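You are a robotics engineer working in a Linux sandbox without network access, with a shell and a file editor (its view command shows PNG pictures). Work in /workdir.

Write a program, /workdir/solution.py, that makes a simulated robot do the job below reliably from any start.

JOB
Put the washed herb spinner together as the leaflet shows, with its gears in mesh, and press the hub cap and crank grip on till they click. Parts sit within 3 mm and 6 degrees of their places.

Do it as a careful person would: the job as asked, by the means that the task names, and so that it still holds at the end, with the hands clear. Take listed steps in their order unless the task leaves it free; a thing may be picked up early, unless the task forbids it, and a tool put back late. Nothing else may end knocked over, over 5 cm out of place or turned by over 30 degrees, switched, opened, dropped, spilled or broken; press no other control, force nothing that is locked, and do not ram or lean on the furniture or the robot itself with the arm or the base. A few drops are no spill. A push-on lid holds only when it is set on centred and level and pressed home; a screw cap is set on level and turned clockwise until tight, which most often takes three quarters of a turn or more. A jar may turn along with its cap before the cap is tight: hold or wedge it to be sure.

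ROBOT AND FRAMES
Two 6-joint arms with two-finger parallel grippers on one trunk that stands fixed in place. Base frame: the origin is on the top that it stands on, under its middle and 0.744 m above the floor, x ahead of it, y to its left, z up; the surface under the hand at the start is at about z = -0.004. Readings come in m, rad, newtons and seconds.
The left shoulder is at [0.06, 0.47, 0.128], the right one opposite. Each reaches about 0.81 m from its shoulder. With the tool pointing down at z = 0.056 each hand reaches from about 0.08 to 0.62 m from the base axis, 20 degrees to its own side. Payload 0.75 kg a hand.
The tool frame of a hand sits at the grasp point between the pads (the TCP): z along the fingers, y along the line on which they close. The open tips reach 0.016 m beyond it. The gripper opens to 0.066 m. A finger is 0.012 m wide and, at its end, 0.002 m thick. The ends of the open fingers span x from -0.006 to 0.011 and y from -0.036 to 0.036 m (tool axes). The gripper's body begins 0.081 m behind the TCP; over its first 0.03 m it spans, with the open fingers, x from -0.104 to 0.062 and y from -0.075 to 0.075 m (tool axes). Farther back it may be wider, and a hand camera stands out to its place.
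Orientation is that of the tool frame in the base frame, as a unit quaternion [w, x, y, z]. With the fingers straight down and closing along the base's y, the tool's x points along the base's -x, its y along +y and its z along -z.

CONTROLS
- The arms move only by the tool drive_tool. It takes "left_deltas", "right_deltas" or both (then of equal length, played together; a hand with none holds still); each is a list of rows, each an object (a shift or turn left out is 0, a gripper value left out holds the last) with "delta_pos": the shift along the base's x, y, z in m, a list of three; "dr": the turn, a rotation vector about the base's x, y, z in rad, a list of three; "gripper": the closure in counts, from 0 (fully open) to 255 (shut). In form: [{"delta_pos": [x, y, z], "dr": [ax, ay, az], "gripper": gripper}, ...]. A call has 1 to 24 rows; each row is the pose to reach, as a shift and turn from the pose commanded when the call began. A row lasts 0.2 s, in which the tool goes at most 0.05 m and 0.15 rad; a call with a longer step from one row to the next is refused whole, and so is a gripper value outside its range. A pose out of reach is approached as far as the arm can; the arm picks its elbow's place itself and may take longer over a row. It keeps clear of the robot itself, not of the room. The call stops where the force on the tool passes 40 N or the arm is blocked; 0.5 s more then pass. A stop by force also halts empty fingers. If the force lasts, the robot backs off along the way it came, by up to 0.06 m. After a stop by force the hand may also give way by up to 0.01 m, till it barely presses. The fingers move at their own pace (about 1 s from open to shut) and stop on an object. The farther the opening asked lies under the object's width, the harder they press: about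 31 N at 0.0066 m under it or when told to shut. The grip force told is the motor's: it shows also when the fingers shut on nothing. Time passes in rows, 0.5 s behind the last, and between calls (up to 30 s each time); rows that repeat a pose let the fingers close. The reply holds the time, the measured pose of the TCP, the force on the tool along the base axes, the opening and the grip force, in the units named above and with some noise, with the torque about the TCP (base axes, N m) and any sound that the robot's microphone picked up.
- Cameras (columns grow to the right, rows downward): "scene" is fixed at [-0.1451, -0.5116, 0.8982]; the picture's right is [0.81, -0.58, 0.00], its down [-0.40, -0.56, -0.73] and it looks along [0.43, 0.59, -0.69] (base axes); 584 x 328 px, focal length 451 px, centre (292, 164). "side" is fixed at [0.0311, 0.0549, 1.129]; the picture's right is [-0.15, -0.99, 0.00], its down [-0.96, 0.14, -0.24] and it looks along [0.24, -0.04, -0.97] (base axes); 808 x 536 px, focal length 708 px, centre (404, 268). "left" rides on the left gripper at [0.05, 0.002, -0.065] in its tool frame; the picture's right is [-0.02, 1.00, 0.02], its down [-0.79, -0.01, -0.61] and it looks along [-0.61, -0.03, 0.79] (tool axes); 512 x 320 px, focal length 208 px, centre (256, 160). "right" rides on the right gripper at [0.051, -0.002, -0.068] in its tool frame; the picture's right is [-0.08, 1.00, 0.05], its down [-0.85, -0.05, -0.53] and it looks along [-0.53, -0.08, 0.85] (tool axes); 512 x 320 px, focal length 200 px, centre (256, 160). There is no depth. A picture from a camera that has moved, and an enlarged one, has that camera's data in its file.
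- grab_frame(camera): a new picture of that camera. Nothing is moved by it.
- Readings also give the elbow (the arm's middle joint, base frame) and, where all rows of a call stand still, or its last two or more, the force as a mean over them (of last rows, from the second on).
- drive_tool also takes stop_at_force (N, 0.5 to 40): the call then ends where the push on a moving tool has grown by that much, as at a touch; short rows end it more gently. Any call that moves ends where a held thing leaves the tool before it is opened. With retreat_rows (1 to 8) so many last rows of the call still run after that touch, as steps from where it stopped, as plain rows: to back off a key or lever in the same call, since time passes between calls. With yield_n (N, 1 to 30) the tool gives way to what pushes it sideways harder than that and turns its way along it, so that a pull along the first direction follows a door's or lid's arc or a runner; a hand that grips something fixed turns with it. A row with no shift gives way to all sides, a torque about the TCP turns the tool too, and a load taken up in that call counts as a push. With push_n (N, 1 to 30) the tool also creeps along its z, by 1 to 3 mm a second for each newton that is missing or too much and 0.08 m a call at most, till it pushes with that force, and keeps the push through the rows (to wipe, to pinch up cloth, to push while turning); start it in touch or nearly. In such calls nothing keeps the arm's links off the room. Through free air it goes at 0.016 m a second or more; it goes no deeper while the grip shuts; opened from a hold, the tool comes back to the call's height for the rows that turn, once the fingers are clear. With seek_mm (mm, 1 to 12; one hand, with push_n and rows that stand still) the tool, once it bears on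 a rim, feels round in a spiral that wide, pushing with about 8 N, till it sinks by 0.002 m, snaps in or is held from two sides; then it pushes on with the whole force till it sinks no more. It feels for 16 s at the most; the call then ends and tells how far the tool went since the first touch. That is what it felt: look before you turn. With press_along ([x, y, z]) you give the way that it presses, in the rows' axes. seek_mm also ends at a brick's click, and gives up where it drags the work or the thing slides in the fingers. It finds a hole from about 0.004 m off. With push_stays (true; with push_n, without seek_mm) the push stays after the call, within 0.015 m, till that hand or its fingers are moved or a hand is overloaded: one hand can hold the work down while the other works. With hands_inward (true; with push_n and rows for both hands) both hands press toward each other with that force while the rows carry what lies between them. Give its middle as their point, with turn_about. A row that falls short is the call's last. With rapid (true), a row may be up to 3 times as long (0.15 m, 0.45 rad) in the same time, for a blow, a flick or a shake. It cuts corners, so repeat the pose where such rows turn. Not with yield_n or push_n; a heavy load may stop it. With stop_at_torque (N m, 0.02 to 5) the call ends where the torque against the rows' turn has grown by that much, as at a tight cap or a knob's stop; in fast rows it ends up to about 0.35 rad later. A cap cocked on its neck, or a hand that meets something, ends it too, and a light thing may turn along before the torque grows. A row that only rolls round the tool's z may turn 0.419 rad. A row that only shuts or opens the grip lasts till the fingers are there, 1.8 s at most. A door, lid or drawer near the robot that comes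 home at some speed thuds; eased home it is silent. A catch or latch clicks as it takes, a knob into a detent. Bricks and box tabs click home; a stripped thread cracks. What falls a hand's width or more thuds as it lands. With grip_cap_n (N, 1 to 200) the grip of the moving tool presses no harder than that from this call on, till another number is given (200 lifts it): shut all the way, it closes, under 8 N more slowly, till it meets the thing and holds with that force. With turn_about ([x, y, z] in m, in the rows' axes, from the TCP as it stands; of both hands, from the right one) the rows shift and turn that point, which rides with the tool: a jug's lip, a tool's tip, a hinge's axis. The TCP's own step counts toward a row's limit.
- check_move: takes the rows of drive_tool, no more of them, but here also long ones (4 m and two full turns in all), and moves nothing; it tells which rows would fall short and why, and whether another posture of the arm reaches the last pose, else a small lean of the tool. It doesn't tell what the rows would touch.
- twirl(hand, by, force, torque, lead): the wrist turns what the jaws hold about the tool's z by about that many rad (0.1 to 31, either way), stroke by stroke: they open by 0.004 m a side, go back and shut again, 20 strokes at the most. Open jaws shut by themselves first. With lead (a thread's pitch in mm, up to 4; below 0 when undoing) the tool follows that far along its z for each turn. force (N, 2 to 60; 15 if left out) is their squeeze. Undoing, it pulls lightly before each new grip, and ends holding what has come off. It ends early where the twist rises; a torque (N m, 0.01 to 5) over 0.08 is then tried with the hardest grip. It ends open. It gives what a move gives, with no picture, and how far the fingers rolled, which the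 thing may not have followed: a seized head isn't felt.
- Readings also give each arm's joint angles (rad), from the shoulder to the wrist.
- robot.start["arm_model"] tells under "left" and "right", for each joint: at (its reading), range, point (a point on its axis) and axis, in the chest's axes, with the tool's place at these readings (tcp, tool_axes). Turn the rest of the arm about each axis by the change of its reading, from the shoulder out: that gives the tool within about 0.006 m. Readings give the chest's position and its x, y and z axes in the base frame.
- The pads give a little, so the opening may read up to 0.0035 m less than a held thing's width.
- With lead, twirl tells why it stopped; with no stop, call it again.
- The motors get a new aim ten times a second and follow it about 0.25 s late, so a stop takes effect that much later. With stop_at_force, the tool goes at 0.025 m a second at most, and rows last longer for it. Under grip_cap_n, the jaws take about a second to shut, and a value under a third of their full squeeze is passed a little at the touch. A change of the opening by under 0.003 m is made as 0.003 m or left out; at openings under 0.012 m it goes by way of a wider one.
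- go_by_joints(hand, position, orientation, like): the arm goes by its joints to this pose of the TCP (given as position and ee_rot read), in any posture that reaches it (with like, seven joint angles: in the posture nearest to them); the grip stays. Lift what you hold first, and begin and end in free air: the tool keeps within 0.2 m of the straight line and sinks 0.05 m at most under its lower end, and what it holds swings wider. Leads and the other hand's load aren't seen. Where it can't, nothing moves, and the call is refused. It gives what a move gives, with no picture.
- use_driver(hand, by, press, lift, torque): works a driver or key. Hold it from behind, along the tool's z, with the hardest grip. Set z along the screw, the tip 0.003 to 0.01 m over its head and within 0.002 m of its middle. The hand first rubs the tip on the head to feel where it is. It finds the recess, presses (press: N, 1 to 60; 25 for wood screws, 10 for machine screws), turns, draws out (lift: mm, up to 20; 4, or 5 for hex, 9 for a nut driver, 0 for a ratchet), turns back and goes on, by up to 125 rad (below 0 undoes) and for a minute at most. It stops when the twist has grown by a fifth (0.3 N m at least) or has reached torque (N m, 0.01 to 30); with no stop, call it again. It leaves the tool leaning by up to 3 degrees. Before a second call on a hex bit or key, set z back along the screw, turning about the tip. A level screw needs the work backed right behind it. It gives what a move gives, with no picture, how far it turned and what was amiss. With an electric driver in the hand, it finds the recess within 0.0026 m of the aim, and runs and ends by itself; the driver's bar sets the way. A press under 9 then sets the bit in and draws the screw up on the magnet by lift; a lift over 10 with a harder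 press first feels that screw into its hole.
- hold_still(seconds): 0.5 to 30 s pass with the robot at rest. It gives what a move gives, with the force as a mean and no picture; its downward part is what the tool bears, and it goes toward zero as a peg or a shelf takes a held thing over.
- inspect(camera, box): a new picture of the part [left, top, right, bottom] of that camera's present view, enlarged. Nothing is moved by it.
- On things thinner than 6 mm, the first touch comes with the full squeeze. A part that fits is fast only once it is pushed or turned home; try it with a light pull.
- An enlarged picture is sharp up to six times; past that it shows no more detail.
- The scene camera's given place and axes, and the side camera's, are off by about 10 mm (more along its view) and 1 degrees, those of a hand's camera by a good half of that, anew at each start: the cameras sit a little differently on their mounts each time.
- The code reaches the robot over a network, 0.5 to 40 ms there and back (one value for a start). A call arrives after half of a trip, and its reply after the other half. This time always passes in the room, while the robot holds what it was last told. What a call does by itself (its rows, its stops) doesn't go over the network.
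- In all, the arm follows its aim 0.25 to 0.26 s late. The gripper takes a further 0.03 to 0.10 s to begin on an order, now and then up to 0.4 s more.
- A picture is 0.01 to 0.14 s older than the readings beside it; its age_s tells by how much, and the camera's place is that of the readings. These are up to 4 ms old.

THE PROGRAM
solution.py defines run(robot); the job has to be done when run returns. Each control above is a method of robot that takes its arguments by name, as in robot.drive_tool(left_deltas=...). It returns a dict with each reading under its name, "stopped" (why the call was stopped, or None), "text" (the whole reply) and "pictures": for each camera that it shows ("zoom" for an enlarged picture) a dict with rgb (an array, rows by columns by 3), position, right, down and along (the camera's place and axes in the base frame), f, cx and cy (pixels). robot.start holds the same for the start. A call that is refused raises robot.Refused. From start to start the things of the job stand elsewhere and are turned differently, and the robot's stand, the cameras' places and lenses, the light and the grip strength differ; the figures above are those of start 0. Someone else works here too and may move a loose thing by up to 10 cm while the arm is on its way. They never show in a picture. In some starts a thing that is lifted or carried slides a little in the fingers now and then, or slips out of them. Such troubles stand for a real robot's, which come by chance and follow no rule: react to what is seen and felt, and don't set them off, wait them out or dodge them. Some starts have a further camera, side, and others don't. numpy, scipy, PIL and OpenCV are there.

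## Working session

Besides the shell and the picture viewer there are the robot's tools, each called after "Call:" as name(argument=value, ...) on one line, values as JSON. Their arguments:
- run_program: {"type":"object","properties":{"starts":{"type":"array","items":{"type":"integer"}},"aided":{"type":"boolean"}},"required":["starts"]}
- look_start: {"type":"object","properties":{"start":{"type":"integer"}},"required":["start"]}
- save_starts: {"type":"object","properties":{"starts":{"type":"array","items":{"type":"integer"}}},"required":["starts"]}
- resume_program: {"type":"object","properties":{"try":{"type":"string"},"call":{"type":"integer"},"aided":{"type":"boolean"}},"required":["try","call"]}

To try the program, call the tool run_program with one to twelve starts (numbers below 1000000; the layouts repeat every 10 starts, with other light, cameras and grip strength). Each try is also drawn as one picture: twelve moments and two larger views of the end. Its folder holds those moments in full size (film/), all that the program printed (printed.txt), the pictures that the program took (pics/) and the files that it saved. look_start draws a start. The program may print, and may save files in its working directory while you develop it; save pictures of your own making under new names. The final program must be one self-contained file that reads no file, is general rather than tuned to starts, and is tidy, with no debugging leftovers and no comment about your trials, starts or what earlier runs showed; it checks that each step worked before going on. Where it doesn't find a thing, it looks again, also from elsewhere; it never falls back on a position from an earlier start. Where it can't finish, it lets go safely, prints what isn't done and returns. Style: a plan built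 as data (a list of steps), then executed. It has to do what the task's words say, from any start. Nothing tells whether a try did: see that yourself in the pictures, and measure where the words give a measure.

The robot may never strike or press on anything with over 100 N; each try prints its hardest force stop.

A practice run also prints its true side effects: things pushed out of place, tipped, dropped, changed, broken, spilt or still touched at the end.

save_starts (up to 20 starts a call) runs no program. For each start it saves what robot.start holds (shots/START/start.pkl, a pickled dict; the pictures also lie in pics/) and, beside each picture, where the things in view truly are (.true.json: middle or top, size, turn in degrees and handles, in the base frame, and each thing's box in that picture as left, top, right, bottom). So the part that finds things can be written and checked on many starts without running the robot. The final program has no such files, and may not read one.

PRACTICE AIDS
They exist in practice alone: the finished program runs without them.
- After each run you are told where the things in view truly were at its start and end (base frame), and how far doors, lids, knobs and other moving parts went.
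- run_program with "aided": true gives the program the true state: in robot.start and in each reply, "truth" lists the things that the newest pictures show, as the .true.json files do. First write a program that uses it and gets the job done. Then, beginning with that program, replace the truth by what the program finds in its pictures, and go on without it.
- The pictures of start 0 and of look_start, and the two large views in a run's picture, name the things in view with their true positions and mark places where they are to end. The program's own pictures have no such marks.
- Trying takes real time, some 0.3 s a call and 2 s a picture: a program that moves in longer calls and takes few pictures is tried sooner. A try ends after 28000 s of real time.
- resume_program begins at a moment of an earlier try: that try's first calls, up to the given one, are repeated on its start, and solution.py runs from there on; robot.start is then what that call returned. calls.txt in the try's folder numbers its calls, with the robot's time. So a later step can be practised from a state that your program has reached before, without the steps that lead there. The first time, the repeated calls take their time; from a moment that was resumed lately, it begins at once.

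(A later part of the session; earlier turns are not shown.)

Call:
run_program(starts=[136,137,138,139,140,141,142,143,144,145])

```text
start 136: the program ran to its end; ended at 833 s after 1114 calls; force stops 0; side effects: none; picture: runs/058_start136/film.png
truly, at the start (base frame, m): spinner bowl middle [0.395, 0.217, 0.033], turned -121.0 degrees; spinner basket middle [0.486, 0.408, 0.024], turned -106.0 degrees; drive plate middle [0.283, 0.409, 0.02], turned -60.0 degrees; spinner lid middle [0.467, -0.039, 0.007], turned -98.0 degrees; pinion gear middle [0.32, -0.101, 0.003], turned -63.0 degrees; idler gear middle [0.384, -0.114, 0.003], turned -85.0 degrees; idler gear middle [0.269, 0.179, 0.003], turned -81.0 degrees; idler gear middle [0.206, 0.142, 0.003], turned -75.0 degrees; crank wheel middle [0.282, 0.014, 0.015], turned -74.0 degrees; hub cap middle [0.272, 0.27, 0.001], turned 118.0 degrees; crank grip middle [0.385, 0.543, 0.007], turned 80.0 degrees; filter base middle [0.403, -0.508, 0.018], turned -73.0 degrees; resin cartridge middle [0.343, -0.325, 0.04], turned -124.0 degrees; sediment cartridge middle [0.504, -0.342, 0.04], turned -136.0 degrees; filter housing middle [0.474, -0.271, 0.057], turned 91.0 degrees; seal ring middle [0.233, -0.424, 0.01], turned -90.0 degrees
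truly, at the end (base frame, m): spinner bowl middle [0.397, 0.159, 0.033], turned -119.0 degrees; spinner basket middle [0.398, 0.159, 0.032], turned 171.0 degrees; drive plate middle [0.397, 0.158, 0.082], turned -167.0 degrees; spinner lid middle [0.397, 0.158, 0.078], turned -86.0 degrees; pinion gear middle [0.397, 0.158, 0.085], turned 73.0 degrees; idler gear middle [0.418, 0.172, 0.085], turned 171.0 degrees; idler gear middle [0.399, 0.132, 0.085], turned -22.0 degrees; idler gear middle [0.373, 0.17, 0.085], turned 4.0 degrees; crank wheel middle [0.396, 0.158, 0.097], turned -114.0 degrees; hub cap middle [0.397, 0.158, 0.107], turned 98.0 degrees; crank grip middle [0.382, 0.126, 0.115], turned -34.0 degrees; seal ring middle [0.233, -0.424, 0.01], turned -90.0 degrees; seal ring middle [0.233, -0.521, 0.01], turned -90.0 degrees; purple lolly stick middle [0.28, 0.632, 0.042], turned -71.0 degrees; resin cartridge middle [0.343, -0.325, 0.04], turned -124.0 degrees; carbon cartridge middle [0.245, -0.316, 0.04], turned -88.0 degrees

start 137: the program ran to its end; ended at 687 s after 944 calls; force stops 0; side effects: none; picture: runs/058_start137/film.png
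truly, at the start (base frame, m): spinner bowl middle [0.382, 0.192, 0.036], turned -80.0 degrees; spinner basket middle [0.239, 0.383, 0.026], turned -87.0 degrees; drive plate middle [0.495, 0.407, 0.022], turned -88.0 degrees; spinner lid middle [0.472, 0.044, 0.008], turned -88.0 degrees; pinion gear middle [0.248, 0.141, 0.003], turned -71.0 degrees; idler gear middle [0.294, 0.513, 0.003], turned -101.0 degrees; idler gear middle [0.342, -0.112, 0.003], turned -91.0 degrees; idler gear middle [0.184, 0.207, 0.003], turned -105.0 degrees; crank wheel middle [0.312, 0.018, 0.016], turned -105.0 degrees; hub cap middle [0.182, -0.022, 0.001], turned 118.0 degrees; crank grip middle [0.204, 0.277, 0.008], turned 57.0 degrees; resin cartridge middle [0.335, -0.353, 0.04], turned -115.0 degrees; filter base middle [0.443, -0.534, 0.017], turned -115.0 degrees; sediment cartridge middle [0.448, -0.334, 0.04], turned -108.0 degrees; filter housing middle [0.416, -0.257, 0.055], turned 113.0 degrees; seal ring middle [0.231, -0.489, 0.009], turned -83.0 degrees
truly, at the end (base frame, m): spinner bowl middle [0.38, 0.19, 0.036], turned -78.0 degrees; spinner basket middle [0.381, 0.191, 0.035], turned -139.0 degrees; drive plate middle [0.38, 0.19, 0.089], turned 171.0 degrees; spinner lid middle [0.38, 0.19, 0.084], turned -84.0 degrees; pinion gear middle [0.38, 0.19, 0.091], turned 170.0 degrees; idler gear middle [0.354, 0.201, 0.091], turned -92.0 degrees; idler gear middle [0.402, 0.207, 0.091], turned 169.0 degrees; idler gear middle [0.383, 0.162, 0.091], turned -22.0 degrees; crank wheel middle [0.38, 0.189, 0.105], turned -113.0 degrees; hub cap middle [0.38, 0.19, 0.115], turned -6.0 degrees; crank grip middle [0.365, 0.155, 0.124], turned 79.0 degrees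; resin cartridge middle [0.335, -0.353, 0.04], turned -115.0 degrees; seal ring middle [0.231, -0.489, 0.009], turned -83.0 degrees; seal rest middle [0.231, -0.489, 0.0], turned -83.0 degrees; seal ring middle [0.22, -0.398, 0.009], turned -83.0 degrees; carbon cartridge middle [0.265, -0.314, 0.04], turned -87.0 degrees

start 138: the program ran to its end; ended at 717 s after 957 calls; force stops 0; side effects: none; picture: runs/058_start138/film.png
truly, at the start (base frame, m): spinner bowl middle [0.396, 0.136, 0.038], turned -78.0 degrees; spinner basket middle [0.299, 0.34, 0.028], turned -100.0 degrees; drive plate middle [0.486, 0.364, 0.024], turned -76.0 degrees; spinner lid middle [0.449, -0.062, 0.01], turned -78.0 degrees; pinion gear middle [0.254, 0.116, 0.005], turned -113.0 degrees; idler gear middle [0.196, 0.15, 0.005], turned -93.0 degrees; idler gear middle [0.266, 0.163, 0.005], turned -96.0 degrees; idler gear middle [0.373, 0.448, 0.005], turned -74.0 degrees; crank wheel middle [0.266, -0.055, 0.018], turned -93.0 degrees; hub cap middle [0.282, -0.143, 0.003], turned 83.0 degrees; crank grip middle [0.309, -0.205, 0.01], turned 56.0 degrees; filter housing middle [0.356, -0.247, 0.058], turned 40.0 degrees; filter housing middle [0.26, -0.287, 0.058], turned 116.0 degrees; filter housing middle [0.451, -0.306, 0.058], turned 102.0 degrees; resin cartridge middle [0.359, -0.371, 0.042], turned -108.0 degrees; herb spinner leaflet middle [0.688, 0.123, 0.14], turned -94.0 degrees
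truly, at the end (base frame, m): spinner bowl middle [0.396, 0.136, 0.038], turned -78.0 degrees; spinner basket middle [0.396, 0.137, 0.037], turned 171.0 degrees; drive plate middle [0.396, 0.136, 0.09], turned 173.0 degrees; spinner lid middle [0.396, 0.137, 0.085], turned -60.0 degrees; pinion gear middle [0.396, 0.137, 0.093], turned 114.0 degrees; idler gear middle [0.41, 0.113, 0.093], turned -6.0 degrees; idler gear middle [0.409, 0.16, 0.093], turned -54.0 degrees; idler gear middle [0.368, 0.137, 0.093], turned 18.0 degrees; crank wheel middle [0.395, 0.136, 0.106], turned -118.0 degrees; hub cap middle [0.396, 0.136, 0.116], turned 29.0 degrees; crank grip middle [0.378, 0.104, 0.125], turned -86.0 degrees; carbon cartridge middle [0.265, -0.386, 0.042], turned -111.0 degrees; purple lolly stick middle [0.275, 0.602, 0.044], turned -89.0 degrees; orange lolly stick middle [0.35, 0.604, 0.044], turned -89.0 degrees; resin cartridge middle [0.359, -0.371, 0.042], turned -108.0 degrees; seal ring middle [0.201, -0.5, 0.013], turned -104.0 degrees

start 139: the program ran to its end; ended at 662 s after 914 calls; force stops 0; side effects: none; picture: runs/058_start139/film.png
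truly, at the start (base frame, m): spinner bowl middle [0.38, 0.208, 0.034], turned -101.0 degrees; spinner basket middle [0.279, 0.39, 0.025], turned -108.0 degrees; drive plate middle [0.471, 0.399, 0.021], turned -90.0 degrees; spinner lid middle [0.458, 0.006, 0.008], turned -87.0 degrees; pinion gear middle [0.253, 0.084, 0.004], turned -62.0 degrees; idler gear middle [0.409, -0.142, 0.004], turned -124.0 degrees; idler gear middle [0.226, 0.156, 0.004], turned -93.0 degrees; idler gear middle [0.305, 0.505, 0.004], turned -68.0 degrees; crank wheel middle [0.305, -0.021, 0.016], turned -60.0 degrees; hub cap middle [0.162, 0.23, 0.002], turned 72.0 degrees; crank grip middle [0.332, -0.162, 0.009], turned 95.0 degrees; filter housing middle [0.397, -0.255, 0.061], turned 96.0 degrees; green lolly stick middle [0.445, 0.614, 0.043], turned -104.0 degrees; orange lolly stick middle [0.372, 0.632, 0.043], turned -104.0 degrees; filter housing middle [0.249, -0.27, 0.061], turned 99.0 degrees; filter housing middle [0.502, -0.243, 0.061], turned 52.0 degrees
truly, at the end (base frame, m): spinner bowl middle [0.38, 0.207, 0.034], turned -101.0 degrees; spinner basket middle [0.38, 0.207, 0.033], turned 162.0 degrees; drive plate middle [0.381, 0.207, 0.083], turned 173.0 degrees; spinner lid middle [0.381, 0.207, 0.078], turned -102.0 degrees; pinion gear middle [0.381, 0.208, 0.085], turned -127.0 degrees; idler gear middle [0.405, 0.215, 0.085], turned 133.0 degrees; idler gear middle [0.362, 0.225, 0.085], turned -35.0 degrees; idler gear middle [0.376, 0.182, 0.085], turned -60.0 degrees; crank wheel middle [0.381, 0.207, 0.097], turned 34.0 degrees; hub cap middle [0.381, 0.207, 0.106], turned -1.0 degrees; crank grip middle [0.409, 0.226, 0.115], turned -38.0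 degrees; carbon cartridge middle [0.296, -0.388, 0.041], turned -45.0 degrees; seal ring middle [0.2, -0.464, 0.01], turned -84.0 degrees; purple lolly stick middle [0.299, 0.651, 0.043], turned -104.0 degrees; orange lolly stick middle [0.372, 0.632, 0.043], turned -104.0 degrees; resin cartridge middle [0.321, -0.318, 0.041], turned -72.0 degrees

start 140: the program ran to its end; ended at 687 s after 974 calls; force stops 0; side effects: none; picture: runs/058_start140/film.png
truly, at the start (base frame, m): spinner bowl middle [0.38, 0.183, 0.036], turned -63.0 degrees; spinner basket middle [0.268, 0.36, 0.026], turned -121.0 degrees; drive plate middle [0.453, 0.37, 0.023], turned -97.0 degrees; spinner lid middle [0.459, -0.045, 0.009], turned -102.0 degrees; pinion gear middle [0.518, 0.448, 0.005], turned -72.0 degrees; idler gear middle [0.269, -0.138, 0.005], turned -94.0 degrees; idler gear middle [0.26, 0.169, 0.005], turned -111.0 degrees; idler gear middle [0.256, 0.121, 0.005], turned -63.0 degrees; crank wheel middle [0.322, -0.016, 0.017], turned -99.0 degrees; hub cap middle [0.225, 0.013, 0.003], turned 87.0 degrees; crank grip middle [0.173, 0.218, 0.009], turned 78.0 degrees; sediment cartridge middle [0.452, -0.395, 0.042], turned -106.0 degrees; resin cartridge middle [0.34, -0.371, 0.042], turned -116.0 degrees; filter base middle [0.369, -0.571, 0.019], turned -107.0 degrees; filter housing middle [0.486, -0.293, 0.056], turned 103.0 degrees; seal ring middle [0.226, -0.458, 0.012], turned -92.0 degrees
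truly, at the end (base frame, m): spinner bowl middle [0.376, 0.184, 0.036], turned -61.0 degrees; spinner basket middle [0.376, 0.184, 0.035], turned -90.0 degrees; drive plate middle [0.376, 0.184, 0.086], turned -55.0 degrees; spinner lid middle [0.376, 0.184, 0.081], turned -95.0 degrees; pinion gear middle [0.376, 0.184, 0.088], turned -55.0 degrees; idler gear middle [0.4, 0.195, 0.088], turned 160.0 degrees; idler gear middle [0.374, 0.158, 0.088], turned 159.0 degrees; idler gear middle [0.354, 0.2, 0.088], turned 161.0 degrees; crank wheel middle [0.376, 0.184, 0.1], turned -133.0 degrees; hub cap middle [0.376, 0.184, 0.11], turned -167.0 degrees; crank grip middle [0.352, 0.158, 0.119], turned 68.0 degrees; resin cartridge middle [0.34, -0.371, 0.042], turned -116.0 degrees; carbon cartridge middle [0.209, -0.366, 0.042], turned -140.0 degrees; purple lolly stick middle [0.29, 0.614, 0.044], turned -92.0 degrees; seal ring middle [0.226, -0.458, 0.012], turned -92.0 degrees; orange lolly stick middle [0.365, 0.612, 0.044], turned -92.0 degrees

start 141: the program ran to its end; ended at 719 s after 988 calls; force stops 0; side effects: none; picture: runs/058_start141/film.png
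truly, at the start (base frame, m): spinner bowl middle [0.424, 0.183, 0.036], turned -88.0 degrees; spinner basket middle [0.486, 0.329, 0.026], turned -93.0 degrees; drive plate middle [0.259, 0.361, 0.023], turned -89.0 degrees; spinner lid middle [0.442, -0.026, 0.009], turned -67.0 degrees; pinion gear middle [0.239, 0.217, 0.005], turned -39.0 degrees; idler gear middle [0.301, 0.171, 0.005], turned -76.0 degrees; idler gear middle [0.378, -0.137, 0.005], turned -70.0 degrees; idler gear middle [0.328, -0.107, 0.005], turned -89.0 degrees; crank wheel middle [0.292, 0.002, 0.017], turned -125.0 degrees; hub cap middle [0.2, 0.08, 0.003], turned 124.0 degrees; crank grip middle [0.421, 0.446, 0.009], turned 71.0 degrees; filter base middle [0.387, -0.556, 0.02], turned -89.0 degrees; resin cartridge middle [0.375, -0.335, 0.042], turned -136.0 degrees; sediment cartridge middle [0.494, -0.339, 0.042], turned -140.0 degrees; carbon cartridge middle [0.286, -0.332, 0.042], turned -43.0 degrees; orange lolly stick middle [0.308, 0.632, 0.044], turned -87.0 degrees
truly, at the end (base frame, m): spinner bowl middle [0.424, 0.184, 0.036], turned -88.0 degrees; spinner basket middle [0.424, 0.184, 0.035], turned -117.0 degrees; drive plate middle [0.424, 0.184, 0.086], turned 174.0 degrees; spinner lid middle [0.424, 0.184, 0.081], turned -20.0 degrees; pinion gear middle [0.423, 0.184, 0.089], turned -65.0 degrees; idler gear middle [0.448, 0.175, 0.089], turned -32.0 degrees; idler gear middle [0.419, 0.21, 0.089], turned -154.0 degrees; idler gear middle [0.403, 0.168, 0.089], turned 15.0 degrees; crank wheel middle [0.424, 0.184, 0.101], turned -110.0 degrees; hub cap middle [0.424, 0.184, 0.111], turned 70.0 degrees; crank grip middle [0.412, 0.151, 0.12], turned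 -38.0 degrees; seal ring middle [0.234, -0.462, 0.011], turned -109.0 degrees; carbon cartridge middle [0.286, -0.332, 0.042], turned -43.0 degrees; orange lolly stick middle [0.308, 0.632, 0.044], turned -87.0 degrees; purple lolly stick middle [0.233, 0.628, 0.044], turned -87.0 degrees; resin cartridge middle [0.375, -0.335, 0.042], turned -136.0 degrees

start 142: the program ran to its end; ended at 333 s after 423 calls; force stops 0; side effects: none; picture: runs/058_start142/film.png
truly, at the start (base frame, m): spinner bowl middle [0.434, 0.178, 0.04], turned -70.0 degrees; spinner basket middle [0.48, 0.366, 0.03], turned -94.0 degrees; drive plate middle [0.318, 0.376, 0.027], turned -79.0 degrees; spinner lid middle [0.48, 0.007, 0.013], turned -79.0 degrees; pinion gear middle [0.245, 0.234, 0.008], turned -84.0 degrees; idler gear middle [0.307, 0.491, 0.008], turned -116.0 degrees; idler gear middle [0.266, 0.168, 0.008], turned -87.0 degrees; idler gear middle [0.214, 0.098, 0.008], turned -74.0 degrees; crank wheel middle [0.303, -0.043, 0.021], turned -59.0 degrees; hub cap middle [0.451, -0.12, 0.006], turned 52.0 degrees; crank grip middle [0.391, -0.113, 0.013], turned 60.0 degrees; filter base middle [0.39, -0.527, 0.023], turned -86.0 degrees; sediment cartridge middle [0.462, -0.341, 0.045], turned -95.0 degrees; resin cartridge middle [0.352, -0.33, 0.045], turned -121.0 degrees; carbon cartridge middle [0.289, -0.358, 0.045], turned -113.0 degrees; seal ring middle [0.227, -0.542, 0.015], turned -71.0 degrees
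truly, at the end (base frame, m): spinner bowl middle [0.434, 0.178, 0.04], turned -70.0 degrees; spinner basket middle [0.48, 0.366, 0.03], turned -94.0 degrees; drive plate middle [0.318, 0.376, 0.027], turned -79.0 degrees; spinner lid middle [0.48, 0.007, 0.013], turned -79.0 degrees; pinion gear middle [0.245, 0.234, 0.008], turned -84.0 degrees; idler gear middle [0.307, 0.491, 0.008], turned -116.0 degrees; idler gear middle [0.266, 0.168, 0.008], turned -87.0 degrees; idler gear middle [0.214, 0.098, 0.008], turned -74.0 degrees; crank wheel middle [0.303, -0.043, 0.021], turned -59.0 degrees; hub cap middle [0.451, -0.12, 0.006], turned 52.0 degrees; crank grip middle [0.391, -0.113, 0.013], turned 60.0 degrees; carbon cartridge middle [0.289, -0.358, 0.045], turned -113.0 degrees; purple lolly stick middle [0.254, 0.627, 0.047], turned -82.0 degrees; seal ring middle [0.196, -0.455, 0.015], turned -71.0 degrees; seal ring middle [0.227, -0.542, 0.015], turned -71.0 degrees; orange lolly stick middle [0.328, 0.637, 0.047], turned -82.0 degrees
Not done: place basket, place drive plate, place lid, place pinion, place idler 1, place idler 2, place idler 3, place crank wheel, place hub cap, press hub cap, place crank grip, press crank grip, turn hub cap - the hub cap is nowhere to be seen

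start 143: the program ran to its end; ended at 686 s after 925 calls; force stops 0; side effects: none; picture: runs/058_start143/film.png
truly, at the start (base frame, m): spinner bowl middle [0.367, 0.237, 0.038], turned -86.0 degrees; spinner basket middle [0.438, 0.434, 0.029], turned -74.0 degrees; drive plate middle [0.286, 0.413, 0.026], turned -70.0 degrees; spinner lid middle [0.455, 0.041, 0.012], turned -91.0 degrees; pinion gear middle [0.365, -0.064, 0.008], turned -120.0 degrees; idler gear middle [0.206, 0.243, 0.008], turned -44.0 degrees; idler gear middle [0.261, 0.194, 0.008], turned -91.0 degrees; idler gear middle [0.348, 0.533, 0.008], turned -116.0 degrees; crank wheel middle [0.318, 0.027, 0.02], turned -77.0 degrees; hub cap middle [0.218, -0.023, 0.006], turned 99.0 degrees; crank grip middle [0.214, 0.147, 0.013], turned 138.0 degrees; seal ring middle [0.301, -0.459, 0.015], turned -90.0 degrees; carbon cartridge middle [0.345, -0.331, 0.045], turned -83.0 degrees; filter base middle [0.483, -0.537, 0.022], turned -107.0 degrees; seal ring middle [0.3, -0.558, 0.015], turned -90.0 degrees; seal rest middle [0.3, -0.558, 0.006], turned -90.0 degrees
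truly, at the end (base frame, m): spinner bowl middle [0.366, 0.238, 0.038], turned -85.0 degrees; spinner basket middle [0.366, 0.237, 0.038], turned -75.0 degrees; drive plate middle [0.365, 0.238, 0.088], turned -5.0 degrees; spinner lid middle [0.365, 0.238, 0.083], turned -149.0 degrees; pinion gear middle [0.365, 0.238, 0.09], turned 174.0 degrees; idler gear middle [0.343, 0.224, 0.09], turned -69.0 degrees; idler gear middle [0.364, 0.264, 0.09], turned 172.0 degrees; idler gear middle [0.388, 0.225, 0.09], turned 147.0 degrees; crank wheel middle [0.365, 0.238, 0.103], turned -145.0 degrees; hub cap middle [0.365, 0.238, 0.112], turned 148.0 degrees; crank grip middle [0.336, 0.218, 0.121], turned 133.0 degrees; seal ring middle [0.301, -0.459, 0.015], turned -90.0 degrees; purple lolly stick middle [0.27, 0.632, 0.047], turned -70.0 degrees; seal ring middle [0.3, -0.558, 0.015], turned -90.0 degrees; carbon cartridge middle [0.345, -0.331, 0.045], turned -83.0 degrees; seal rest middle [0.3, -0.558, 0.006], turned -90.0 degrees

start 144: the program ran to its end; ended at 745 s after 1010 calls; force stops 0; side effects: none; picture: runs/058_start144/film.png
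truly, at the start (base frame, m): spinner bowl middle [0.408, 0.157, 0.033], turned -84.0 degrees; spinner basket middle [0.246, 0.369, 0.023], turned -121.0 degrees; drive plate middle [0.455, 0.406, 0.02], turned -80.0 degrees; spinner lid middle [0.468, -0.069, 0.007], turned -103.0 degrees; pinion gear middle [0.237, 0.499, 0.003], turned -98.0 degrees; idler gear middle [0.262, 0.233, 0.003], turned -93.0 degrees; idler gear middle [0.225, 0.157, 0.003], turned -84.0 degrees; idler gear middle [0.327, -0.175, 0.003], turned -127.0 degrees; crank wheel middle [0.282, -0.045, 0.015], turned -83.0 degrees; hub cap middle [0.256, 0.041, 0.001], turned 112.0 degrees; crank grip middle [0.357, -0.103, 0.007], turned 102.0 degrees; filter housing middle [0.404, -0.228, 0.051], turned 142.0 degrees; filter housing middle [0.281, -0.259, 0.051], turned 109.0 degrees; purple lolly stick middle [0.279, 0.612, 0.042], turned -91.0 degrees; orange lolly stick middle [0.354, 0.611, 0.042], turned -91.0 degrees; filter housing middle [0.343, -0.33, 0.051], turned 102.0 degrees
truly, at the end (base frame, m): spinner bowl middle [0.408, 0.156, 0.033], turned -84.0 degrees; spinner basket middle [0.408, 0.156, 0.032], turned -91.0 degrees; drive plate middle [0.408, 0.155, 0.081], turned -30.0 degrees; spinner lid middle [0.408, 0.155, 0.077], turned -81.0 degrees; pinion gear middle [0.408, 0.155, 0.084], turned -30.0 degrees; idler gear middle [0.412, 0.13, 0.084], turned -146.0 degrees; idler gear middle [0.428, 0.171, 0.084], turned -122.0 degrees; idler gear middle [0.385, 0.164, 0.084], turned -1.0 degrees; crank wheel middle [0.408, 0.155, 0.096], turned -148.0 degrees; hub cap middle [0.408, 0.155, 0.105], turned -151.0 degrees; crank grip middle [0.379, 0.137, 0.114],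 turned 90.0 degrees; resin cartridge middle [0.284, -0.382, 0.04], turned -107.0 degrees; purple lolly stick middle [0.279, 0.612, 0.042], turned -91.0 degrees; carbon cartridge middle [0.217, -0.375, 0.04], turned -78.0 degrees; filter housing middle [0.343, -0.33, 0.051], turned 102.0 degrees; orange lolly stick middle [0.354, 0.611, 0.042], turned -91.0 degrees

start 145: the program ran to its end; ended at 708 s after 958 calls; force stops 0; side effects: none; picture: runs/058_start145/film.png
truly, at the start (base frame, m): spinner bowl middle [0.388, 0.118, 0.032], turned -100.0 degrees; spinner basket middle [0.529, 0.311, 0.022], turned -99.0 degrees; drive plate middle [0.358, 0.325, 0.019], turned -75.0 degrees; spinner lid middle [0.477, -0.038, 0.005], turned -74.0 degrees; pinion gear middle [0.49, 0.4, 0.001], turned -95.0 degrees; idler gear middle [0.322, -0.096, 0.001], turned -98.0 degrees; idler gear middle [0.24, 0.145, 0.001], turned -96.0 degrees; idler gear middle [0.226, 0.078, 0.001], turned -133.0 degrees; crank wheel middle [0.25, -0.042, 0.013], turned -92.0 degrees; hub cap middle [0.234, 0.248, -0.002], turned 80.0 degrees; crank grip middle [0.158, -0.138, 0.005], turned 112.0 degrees; sediment cartridge middle [0.421, -0.381, 0.038], turned -59.0 degrees; resin cartridge middle [0.352, -0.379, 0.038], turned -83.0 degrees; carbon cartridge middle [0.272, -0.392, 0.038], turned -42.0 degrees; filter base middle [0.4, -0.58, 0.016], turned -119.0 degrees; filter housing middle [0.485, -0.303, 0.053], turned 122.0 degrees
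truly, at the end (base frame, m): spinner bowl middle [0.384, 0.117, 0.032], turned -102.0 degrees; spinner basket middle [0.385, 0.117, 0.031], turned 164.0 degrees; drive plate middle [0.385, 0.117, 0.082], turned -134.0 degrees; spinner lid middle [0.385, 0.118, 0.077], turned -77.0 degrees; pinion gear middle [0.385, 0.117, 0.084], turned 166.0 degrees; idler gear middle [0.404, 0.135, 0.084], turned 112.0 degrees; idler gear middle [0.391, 0.092, 0.084], turned -8.0 degrees; idler gear middle [0.359, 0.125, 0.084], turned -80.0 degrees; crank wheel middle [0.384, 0.117, 0.097], turned -138.0 degrees; hub cap middle [0.385, 0.117, 0.106], turned -4.0 degrees; crank grip middle [0.358, 0.094, 0.115], turned 179.0 degrees; carbon cartridge middle [0.272, -0.392, 0.038], turned -42.0 degrees; resin cartridge middle [0.352, -0.379, 0.038], turned -83.0 degrees; purple lolly stick middle [0.368, 0.594, 0.04], turned -97.0 degrees; seal ring middle [0.213, -0.482, 0.007], turned -107.0 degrees; filter housing middle [0.189, -0.309, 0.053], turned 40.0 degrees
```

```bash
cd /workdir; python dev/fr.py 058_start142 0 110 20 4 .62; sed -n '/    def identify/,/    def calibrate/p' src/50_scene.py; sed -n '/    def spots/,/^$/p;/    def colour/,/^$/p' src/30_view.py; grep -n "WHITE" -B1 -A3 src/25_parts.py | head -40
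```

```text
['11.8', '12.0', '15.5', '17.8', '20.0', '22.5', '26.4', '32.4', '37.9', '48.0', '54.7', '64.3', '70.7', '74.9', '78.4', '82.2', '85.9', '91.8', '109.8']
    def identify(self, view, kind, spot, doubt, tilt, depth):
        """The best fit of a kind of part on a spot: upright or, on the job's own ground, as it may lie after a fall."""
        best = self.match(view, kind, pose(None, spot), doubt, tilt, depth, turned=True)
        if spot[0] < self.back and self.right < spot[1] < self.left - 0.02 and best.score < 0.66:
            for rest in kind.rests:
                for heading in range(0, 360 if rest < 180 else 1, 30):
                    guess = self.laid(kind, rot_z(heading * DEG) @ rot((0, rest * DEG, 0)), spot)
                    guess = view.search(kind.shape, guess, 8 * MM, depth, ROUND)
                    fit = view.fit(kind.shape, guess, 3 * MM, 2 * DEG, 10 * DEG, ROUND, 3 * MM)
                    best = fit if fit.score > max(best.score, 0.5) and fit.count > 60 else best
        if best.count < 45 or not kind.large and view.colour(kind.shape, best.pose) != kind.tone:
            best.score *= 0.6
        return best

    def screen(self, view, part):
        """Lets the parts around this one hide what they cover in a view."""
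        view.screens = view.screens[:1]
        for other in self.others(part):
            if norm(other.place - part.place) < 0.2:
                view.screen(other.kind.shape, other.pose)

    def put(self, part, new):
        """Gives a part a new pose. The seated parts move as one."""
        change = new @ inv(part.pose)
        for other in self.others():
            if other is part or other.seated and part.seated:
                other.pose = change @ other.pose

    def measure(self, view, part, doubt, tilt=2 * DEG, **options):
        """The fit of a part in this view, near where it was. A seated part is known to keep its height and tilt."""
        self.screen(view, part)
        fit = self.match(view, part.kind, part.pose, doubt, tilt, **options)
        note_fit(view, part, fit)  #dbg
        if fit.score < self.SURE_SCORE:
            tilt = tilt if part.seated else 4 * tilt
            wider = self.match(view, part.kind, part.pose, doubt + 15 * MM, tilt, **options)
            note_fit(view, part, wider)  #dbg
            fit = wider if wider.score > fit.score + 0.08 and wider.count > 0.7 * fit.count else fit
        return fit

    def locate(self, view, part, doubt, **options):
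        """Takes a part's pose from this view. A loose part that isn't there counts as lost."""
        fit = self.measure(view, part, doubt, **options)
        if fit.score < self.LEAST_SCORE:
            if not part.seated and part.hand is None:
                part.pose = None
            raise Setback(f"the {part.name} is not where it should be")
        self.put(part, fit.pose)
        return fit

    def locate_round(self, view, part, hub):
        """Finds a part on the circle on which it goes round a hub, and tells its bearing from there."""
        self.locate(view, hub, 10 * MM, tilt=0.1 * DEG)
        self.screen(view, part)
        centre, radius = pose(None, hub.place), norm((part.place - hub.place)[:2])
        for turn in sorted(range(-180, 180, 20), key=abs):
            guess = centre @ pose(rot_z(turn * DEG)) @ inv(centre) @ part.pose
            fit = self.match(view, part.kind, guess, 10 * MM, DEG, depth=MM)
            note_fit(view, part, fit)  #dbg
            if fit.score > self.SURE_SCORE and abs(norm((fit.pose[:3, 3] - hub.place)[:2]) - radius) < 4 * MM:
                part.pose = fit.pose
                return bearing(part.place - hub.place)
        raise Setback(f"the {part.name} can't be made out")

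    def locate_held(self, view, arm, **options):
        self.locate(view, arm.load, 2 * MM, **options)
        arm.load.hand = inv(arm.tool) @ arm.load.pose

    def follow(self, view, part, doubt):
        """Keeps track of a seated part, by as much of it as shows."""
        self.screen(view, part)
        shape = part.kind.shape
        points = view.outline(shape, part.pose, ROUND)[0]
        if len(points) < 20:
            return Fit(part.pose)
        if len(points) > 55 and norm(points[:, :2].std(0)) > 28 * MM:
            fit = self.measure(view, part, doubt, tilt=0.1 * DEG, depth=0.8 * MM)
        else:
            view.zoom(points, max(doubt, 7 * MM))
            for spread, reach in ((0.3 * MM, 2.5 * MM), (2 * MM, 7 * MM)):
                fit = view.fit(shape, part.pose, (spread, spread, spread / 2), 0.02 * DEG, reach=reach)
                if fit.score > self.SURE_SCORE:
                    break
            if fit.score < self.SURE_SCORE and len(points) > 70 and doubt > 7 * MM:
                start = view.search(shape, part.pose, doubt, MM)
                fit = max(fit, view.fit(shape, start, MM, 0.02 * DEG), key=lambda each: each.score)
            note_fit(view, part, fit)  #dbg
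        fit.sure = fit.score > 0.4 and fit.count > 0.6 * len(points)
        if fit.sure:
            self.put(part, fit.pose)
        return fit

    def _overlaps(self, kind, place, other_kind, other_place):
        return norm((place - other_place)[:2]) < 0.87 * (kind.radius + other_kind.radius) * self.unit

    def _sort_out(self, sightings, parts):
        """Gives each part the best sighting of its kind that overlaps no better one."""
        chosen = {}
        for kind, fit in sorted(sightings, key=lambda sighting: (not sighting[0].large, -sighting[1].score)):
            free = [part for part in parts if part.kind is kind and part not in chosen]
            if free and not any(self._overlaps(kind, fit.pose[:3, 3], part.kind, taken.pose[:3, 3])
                                for part, taken in chosen.items()):
                chosen[free[0]] = fit
        return chosen

    def survey(self, arm, parts, floor, tilt=1.5 * DEG, depth=1.5 * MM):
        """Seeks parts that stand at this height, from one lookout after another. Gives the poses of those found."""
        known = [other for other in self.others() if other.hand is not None or not any(
            part.pose is not None and self._overlaps(part.kind, part.place, other.kind, other.place) for part in parts)]
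        axes = facing(0) if arm.load is None else rot_z(-heading_of(arm.tool)) @ arm.tool[:3, :3]
        sightings, chosen, sure = [], {}, []
        for lookout in self.LOOKOUTS:
            if len(sure) == len(parts):
                break
            arm.travel(pose(rot_z(-np.pi / 2) @ axes, (*lookout, 0.25)), 0.2)
            arm.calibrate()
            view = arm.look(self.scale)
            for other in known:
                view.screen(other.kind.shape, other.pose)
            for kind in sorted({part.kind for part in parts}, key=lambda kind: -kind.radius):
                for spot in view.spots(kind, floor):
                    taken = sure + [(part.kind, part.place) for part in known if part.hand is None]
                    if (norm((spot - view.camera[:3, 3])[:2]) > (0.3 if lookout[1] > 0.1 else 0.45)
                            or any(self._overlaps(kind, spot, *other) for other in taken)):
                        continue
                    view.pictures = view.pictures[:1]
                    fit = self.identify(view, kind, spot, 10 * MM, tilt, depth)
                    note_spot(view, kind, 0.0, fit)  #dbg
                    if fit.score > self.LEAST_SCORE + 0.1 * (not kind.large):
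                        sightings.append((kind, fit))
                        chosen = self._sort_out(sightings, parts)
                        sure = [(part.kind, each.pose[:3, 3]) for part, each in chosen.items()
                                if each.score > self.SURE_SCORE + 0.1 * (not part.kind.large)]
        return {part: levelled(fit.pose) if upright(fit.pose) else fit.pose for part, fit in chosen.items()}

    def calibrate(self, arm, part, known):
    def colour(self, shape, frame):
        """Which of the small parts' colours shows within a shape's outline."""
        points, picture = self.outline(shape, frame, ROUND)[0], self.pictures[-1]
        pixels = picture.project(self.local(0.75 * points + 0.25 * points.mean(0)))
        red, green, blue = np.log(np.median(picture.sample(pixels[None])[0], 0) + 10)
        return RED if red - green > 0.43 else YELLOW if green - blue > 0.29 else WHITE if green > 4.85 else BLACK

    def spots(self, kind, floor, count=5, cell=2.5 * MM):
        """Likely places of a part that stands at this height, by its colour against its surround, best first."""
        picture = self.pictures[0]
        grid = np.stack(np.meshgrid(*(np.arange(*span, cell) for span in WORK_AREA), [floor]), -1)[:, :, 0]
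        tones = (np.log(picture.rgb + 10) @ kind.tone).astype(np.float32)
        angles, contrasts = np.arange(24) * np.pi / 12, []
        for radius, height in kind.rims:
            points = grid + UP * height * self.scale
            pixels = picture.project(self.local(points))
            seen = picture.shows(pixels, 0)
            seen[seen] = ~self.hidden(points[seen])
            tone = cv2.blur(np.where(seen, picture.sample(pixels, tones), -1e4), (2, 2))
            tone[tone < -1e2] = np.nan
            rings = [polar((radius + side * (4.5 + radius / 25)) * self.scale / cell, angles) for side in (-1, 1)]
            inner, outer = (np.array([np.roll(tone, -np.round(step[1::-1]).astype(int), (0, 1)) for step in ring])
                            for ring in rings)
            contrasts.append(np.nan_to_num(np.tanh((inner - outer) / 0.35)))
        clarity = cv2.GaussianBlur((np.max(contrasts, 0) + np.min(contrasts, 0) / 4).mean(0), (0, 0), 0.8)
        peaks = (clarity == cv2.dilate(clarity, np.ones((15, 15)))) & (clarity > 0.42)
        return list(grid[peaks][np.argsort(-clarity[peaks])[:count]])

111-ROUND = ("body", "shaft", "foot")
112:STEEL, GREEN, WHITE = (-2.4, 1.6, 0.8), (-1.3, 1.6, -0.3), (-0.5, 0.5, 1.2)
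113-RED, YELLOW, BLACK = (1.2, -1.5, 0), (-0.3, 1.6, -1.2), (-0.5, -0.3, 0)
114-
115-BOWL = Kind(
--
125-                                        (0, 55.2)], (0, 1, 4, 5, 6), (0, 4)), 5.8, 37.7, 21.4),
126:    WHITE, ((63.8, 8),), Hold(0, 41, 8, 30), Mark("hex", 60), lean=15)
127:LID = Kind(lid_shape(), WHITE, ((78.8, 12), (78.8, 0)), Hold(50.65, 15.8, 3.3, 22),
128-           Mark("pins", 120, 2, 0.5, 45), lean=40)
129-PINION = Kind(
130-    add_teeth(add_hexagon(Shape().lathe("body", [(9.78, 0), (9.78, 9), (9.78, 18), (6.3, 18), (6.3, 0)], (2,), (1,))
--
143-CAP = Kind(Shape().lathe("body", [(11, 0), (11, 12), (9, 14), (0, 14)], range(3), (0,)).foot(5.6),
144:           WHITE, ((11, 13), (11, 0)), Hold(0, 3.5, 22, 38), rests=(90, 180), rescue=Hold(0, 5.5, 22, 38))
145-GRIP = Kind(Shape().lathe("body", [(10.45, 0), (10.45, 25), (7.5, 28), (0, 28)], range(3), (0,)).foot(6.5),
146-            BLACK, ((10.5, 26), (10.5, 0)), Hold(0, 12, 21, 38), rests=(90, 180), rescue=Hold(0, 12, 21, 38))
147-
```

View /workdir/tmp/a.png

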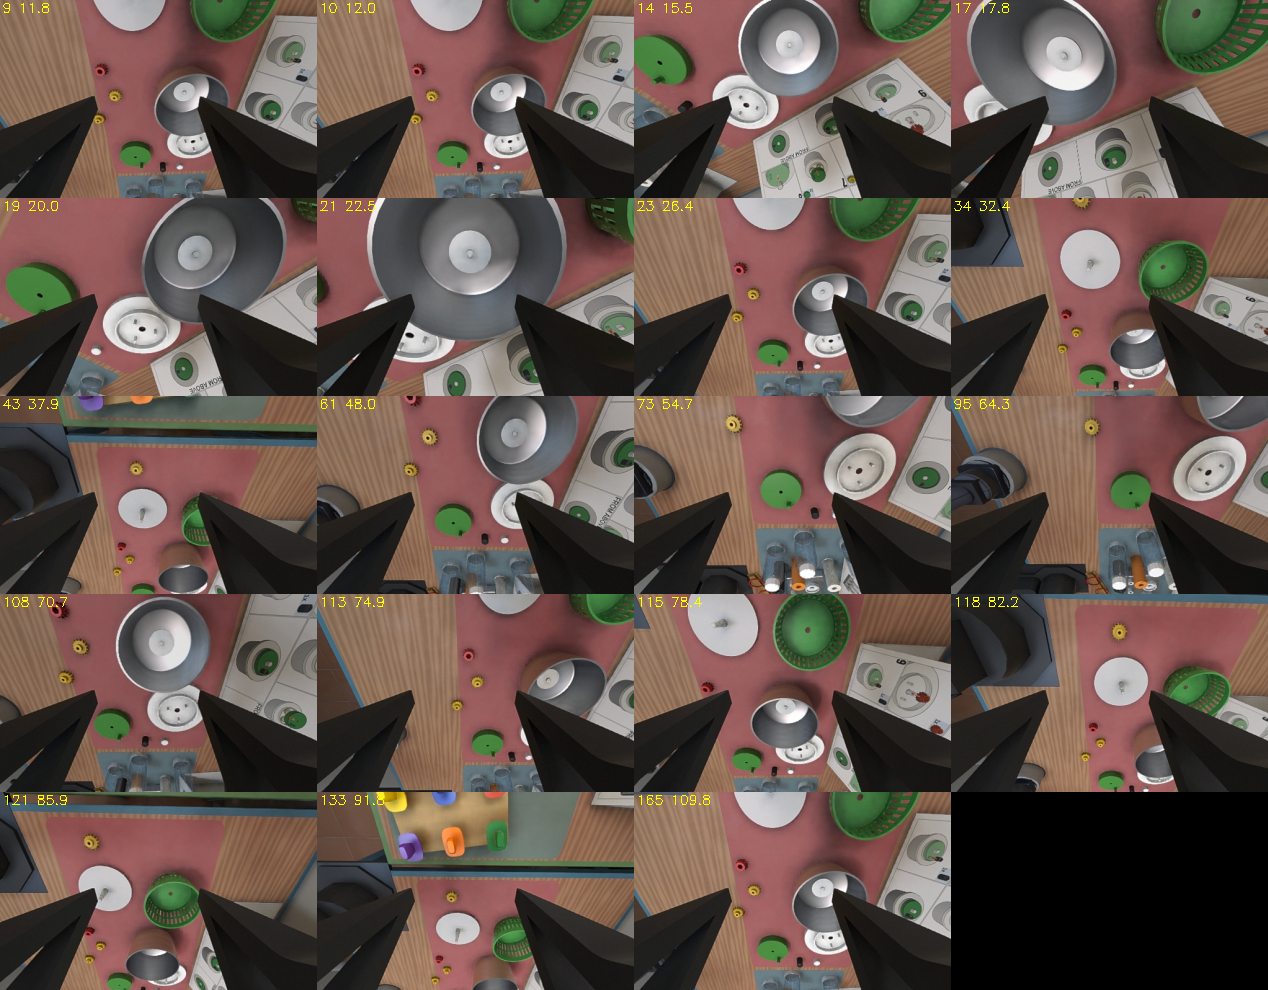

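```bash
cd /workdir && sed -n '30,62p' src/50_scene.py; grep -n "WORK_AREA" src/*.py | head -3; sed -n '/    def stake_out/,/^$/p' src/50_scene.py; cat dev/load.py | head -60; sed -n '/def within_reach/,/^$/p;/def reaches/,/^$/p;/def cramped/,/^$/p;/def posture/,/^$/p' src/40_arm.py
```

```text
        return self.kind.rescue if self.toppled else self.kind.hold


class Scene:
    """The poses of the parts, their common size, and the height of the table."""
    LOOKOUTS = ((0.35, 0.29), (0.35, 0.42), (0.35, 0.55), (0.35, 0.16), (0.32, 0.07), (0.24, 0.08),
                (0.42, 0.19), (0.25, 0.27), (0.44, 0.35), (0.28, 0.48), (0.44, 0.50), (0.36, 0.64))
    CALIBRATION_POSTS = (0.0, 0.0, 0.24), (-0.01, 0.06, 0.165), (-0.01, -0.06, 0.165), (0.01, 0.0, 0.125)
    LEAST_SCORE, SURE_SCORE, LEAST_MARK = 0.3, 0.45, 0.27

    def __init__(self, kinds):
        self.parts = {name: Part(name, kind) for name, kind in kinds.items()}
        self.scale, self.table = 1.0, 0.0
        self.back, self.right, self.left = 0.0, 0.0, 0.0

    @property
    def unit(self):
        """The length of a nominal millimetre."""
        return self.scale * MM

    def others(self, part=None):
        return [other for other in self.parts.values() if other is not part and other.pose is not None]

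    @property
    def stack(self):
        """The seated parts, from the bottom up."""
        return [part for part in self.others() if part.seated]

    @property
    def stack_top(self):
        return self.columns(self.stack)[:, 2].max()

    def columns(self, parts):
src/10_head.py:20:WORK_AREA = (0.06, 0.66), (-0.36, 0.68)
src/30_view.py:209:        grid = np.stack(np.meshgrid(*(np.arange(*span, cell) for span in WORK_AREA), [floor]), -1)[:, :, 0]
    def stake_out(self):
        """Takes the ground on which the parts lie as the job's own. What lies beyond is somebody else's."""
        x, y, _, radius = self.columns(self.others()).T
        self.back, self.right, self.left = (x + radius).max(), (y - radius).min() + 0.02, (y + radius).max()

import glob,pickle,sys,time
for _f in sorted(glob.glob('/workdir/src/*.py')): exec(compile(open(_f).read(),_f,'exec'))
exec(open('/workdir/dev/hook.py').read())
SHAPES={n:k.shape for n,k in NK.items()}
def gam(I,g=0.65): return (255*(np.clip(I,0,255)/255.)**g).astype(np.uint8)
def mont(ims,cols,out='/workdir/tmp/a.png',k=1):
    h=max(i.shape[0] for i in ims);w=max(i.shape[1] for i in ims)
    M=np.zeros((h*-(-len(ims)//cols),w*cols,3),np.uint8)
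    for j,i in enumerate(ims): M[j//cols*h:j//cols*h+i.shape[0],j%cols*w:j%cols*w+i.shape[1]]=i
    if k!=1:M=cv2.resize(M,None,fx=k,fy=k,interpolation=cv2.INTER_AREA)
    cv2.imwrite(out,M[...,::-1])
def over(v,items,i=-1):
    P=v.pictures[i];I=np.ascontiguousarray(gam(P.rgb))
    for S,T in items:
        for u,w in P.project(v.local(v.outline(S,T)[0])): 
            if abs(u)<3000 and abs(w)<3000: cv2.circle(I,(int(round(u)),int(round(w))),1,(255,0,255),-1)
    return I
import json,os
class Run:
    def __init__(s,name):
        s.d=sorted(glob.glob(f'/workdir/runs/*{name}'))[-1]
        fs=sorted((f for f in glob.glob(s.d+'/pics/*.png') if not os.path.basename(f).startswith('000')),key=lambda f:int(os.path.basename(f).split('_')[0]))
        ns=[int(l.split()[0]) for l in open(s.d+'/calls.txt') if l[:1].isdigit() and ('grab_frame' in l or 'inspect' in l)]
        s.files=dict(zip(ns[len(ns)-len(fs):],fs));s.views=[];s.arm=[];s.truth=[]
        with open(s.d+'/views.pkl','rb') as f:
            while True:
                try:x=pickle.load(f);(s.views if 'pics' in x else s.truth if 'truth' in x else s.arm).append(x)
                except EOFError:break
    def data(s,n):
        f=s.files[n];j=json.load(open(f[:-3]+'json'));j['rgb']=cv2.imread(f)[...,::-1];return j
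    def img(s,n): return gam(cv2.imread(s.files[n])[...,::-1])
    def view(s,x):
        ps=[Picture(s.data(int(str(p).split('_')[0]))) for p in x['pics']];v=View(ps[0],x['camera'],x['scale']);v.pictures=ps
        v.screens=[(SHAPES[k] if isinstance(k,str) else Fingers(2*(k or 0)*MM),b,c) for k,b,c in x['screens']];return v
    def show(s,n,kind=None,i=-1):
        x=[x for x in s.views if x['n']<=n and (kind is None or x['items'][0][0]==kind)][-1];return over(s.view(x),[(SHAPES[k],T) for k,T in x['items']],i)
CH=Chain(pickle.load(open('/workdir/shots/0/start.pkl','rb')),'left')
def frames(r,lo,hi):
    "views of the left hand's whole frames between two calls"
    A=[a for a in r.arm if a['side']=='left'];T=lambda n:(lambda a:CH.forward(a['q']+a['off']))([a for a in A if a['n']<=n][-1])
    x=[x for x in r.views if x['n']<=hi and 'left' in r.files[x['pics'][0]]][-1];mount=inv(T(x['n']))@x['camera']
    for n,f in r.files.items():
        if lo<=n<=hi and 'left' in os.path.basename(f):
            v=View(Picture(r.data(n)),T(n)@mount,x['scale']);v.screen(Fingers(0.066),T(n),MM);v.zoom=lambda *a:None;yield n,v
def lastpose(r,kind,n): return [x for x in r.views if x['n']<=n and x['tag']=='see' and x['items'][0][0]==kind][-1]['items'][0][1]
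    def posture(self, tool):
        """How far the wrist is from the shoulder at this pose, how far it is bent, and how far it is twisted."""
        wrist = tool[:3, 3] - self.hand * tool[:3, 2] - self.shoulder
        stretch = norm(wrist)
        slope = np.arcsin(wrist[2] / stretch) - np.arccos(min(stretch / self.span, 1))
        forearm = polar(np.cos(slope), bearing(wrist), np.sin(slope))
        return stretch, np.arccos(forearm @ tool[:3, 2]), wrap(heading_of(tool) - bearing(wrist))

    def cramped(self, tool):
        """Whether the gripper comes too near the arm's own foot. It needs least room untwisted, its tips inward."""
        tcp, body = norm((apply(tool, [(0, 0, 0), (0, 0, -65 * MM)]) - self.shoulder)[:, :2], axis=1)
        needed = 0.16 + 0.027 * abs(self.posture(tool)[2]) + 2 * max(0, tcp - body)
        return min(tcp + 0.027, body) < min(needed, 0.195)

    def reaches(self, tool):
        stretch, bend, twist = self.posture(tool)
        return (0.17 < stretch < self.MOST_STRETCH - 4 * MM and 0.3 < bend < self.MOST_BEND and abs(twist) < 2.6
                and not self.cramped(tool))

    def within_reach(self, tool):
        """The pose, moved out, righted from an inward lean or drawn in, as far as it takes to reach it."""
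        inward = -polar(1, bearing(tool[:3, 3] - self.shoulder))
        for _ in range(250):
            stretch, bend, _ = self.posture(tool)
            if self.cramped(tool):
                tool = shifted(tool, -inward * MM)
            elif stretch < self.MOST_STRETCH and bend < self.MOST_BEND:
                break
            elif tool[:3, 2] @ inward > 0.15:
                tool = pose(rot(np.cross(UP, inward) * 0.5 * DEG) @ tool[:3, :3], tool[:3, 3])
            else:
                tool = shifted(tool, inward * MM)
        return tool
```

Call:
save_starts(starts=[142])

```text
shots/142: start.pkl, pics/000_scene.true.json, pics/000_right.true.json, pics/000_left.true.json, pics/000_side.true.json
```

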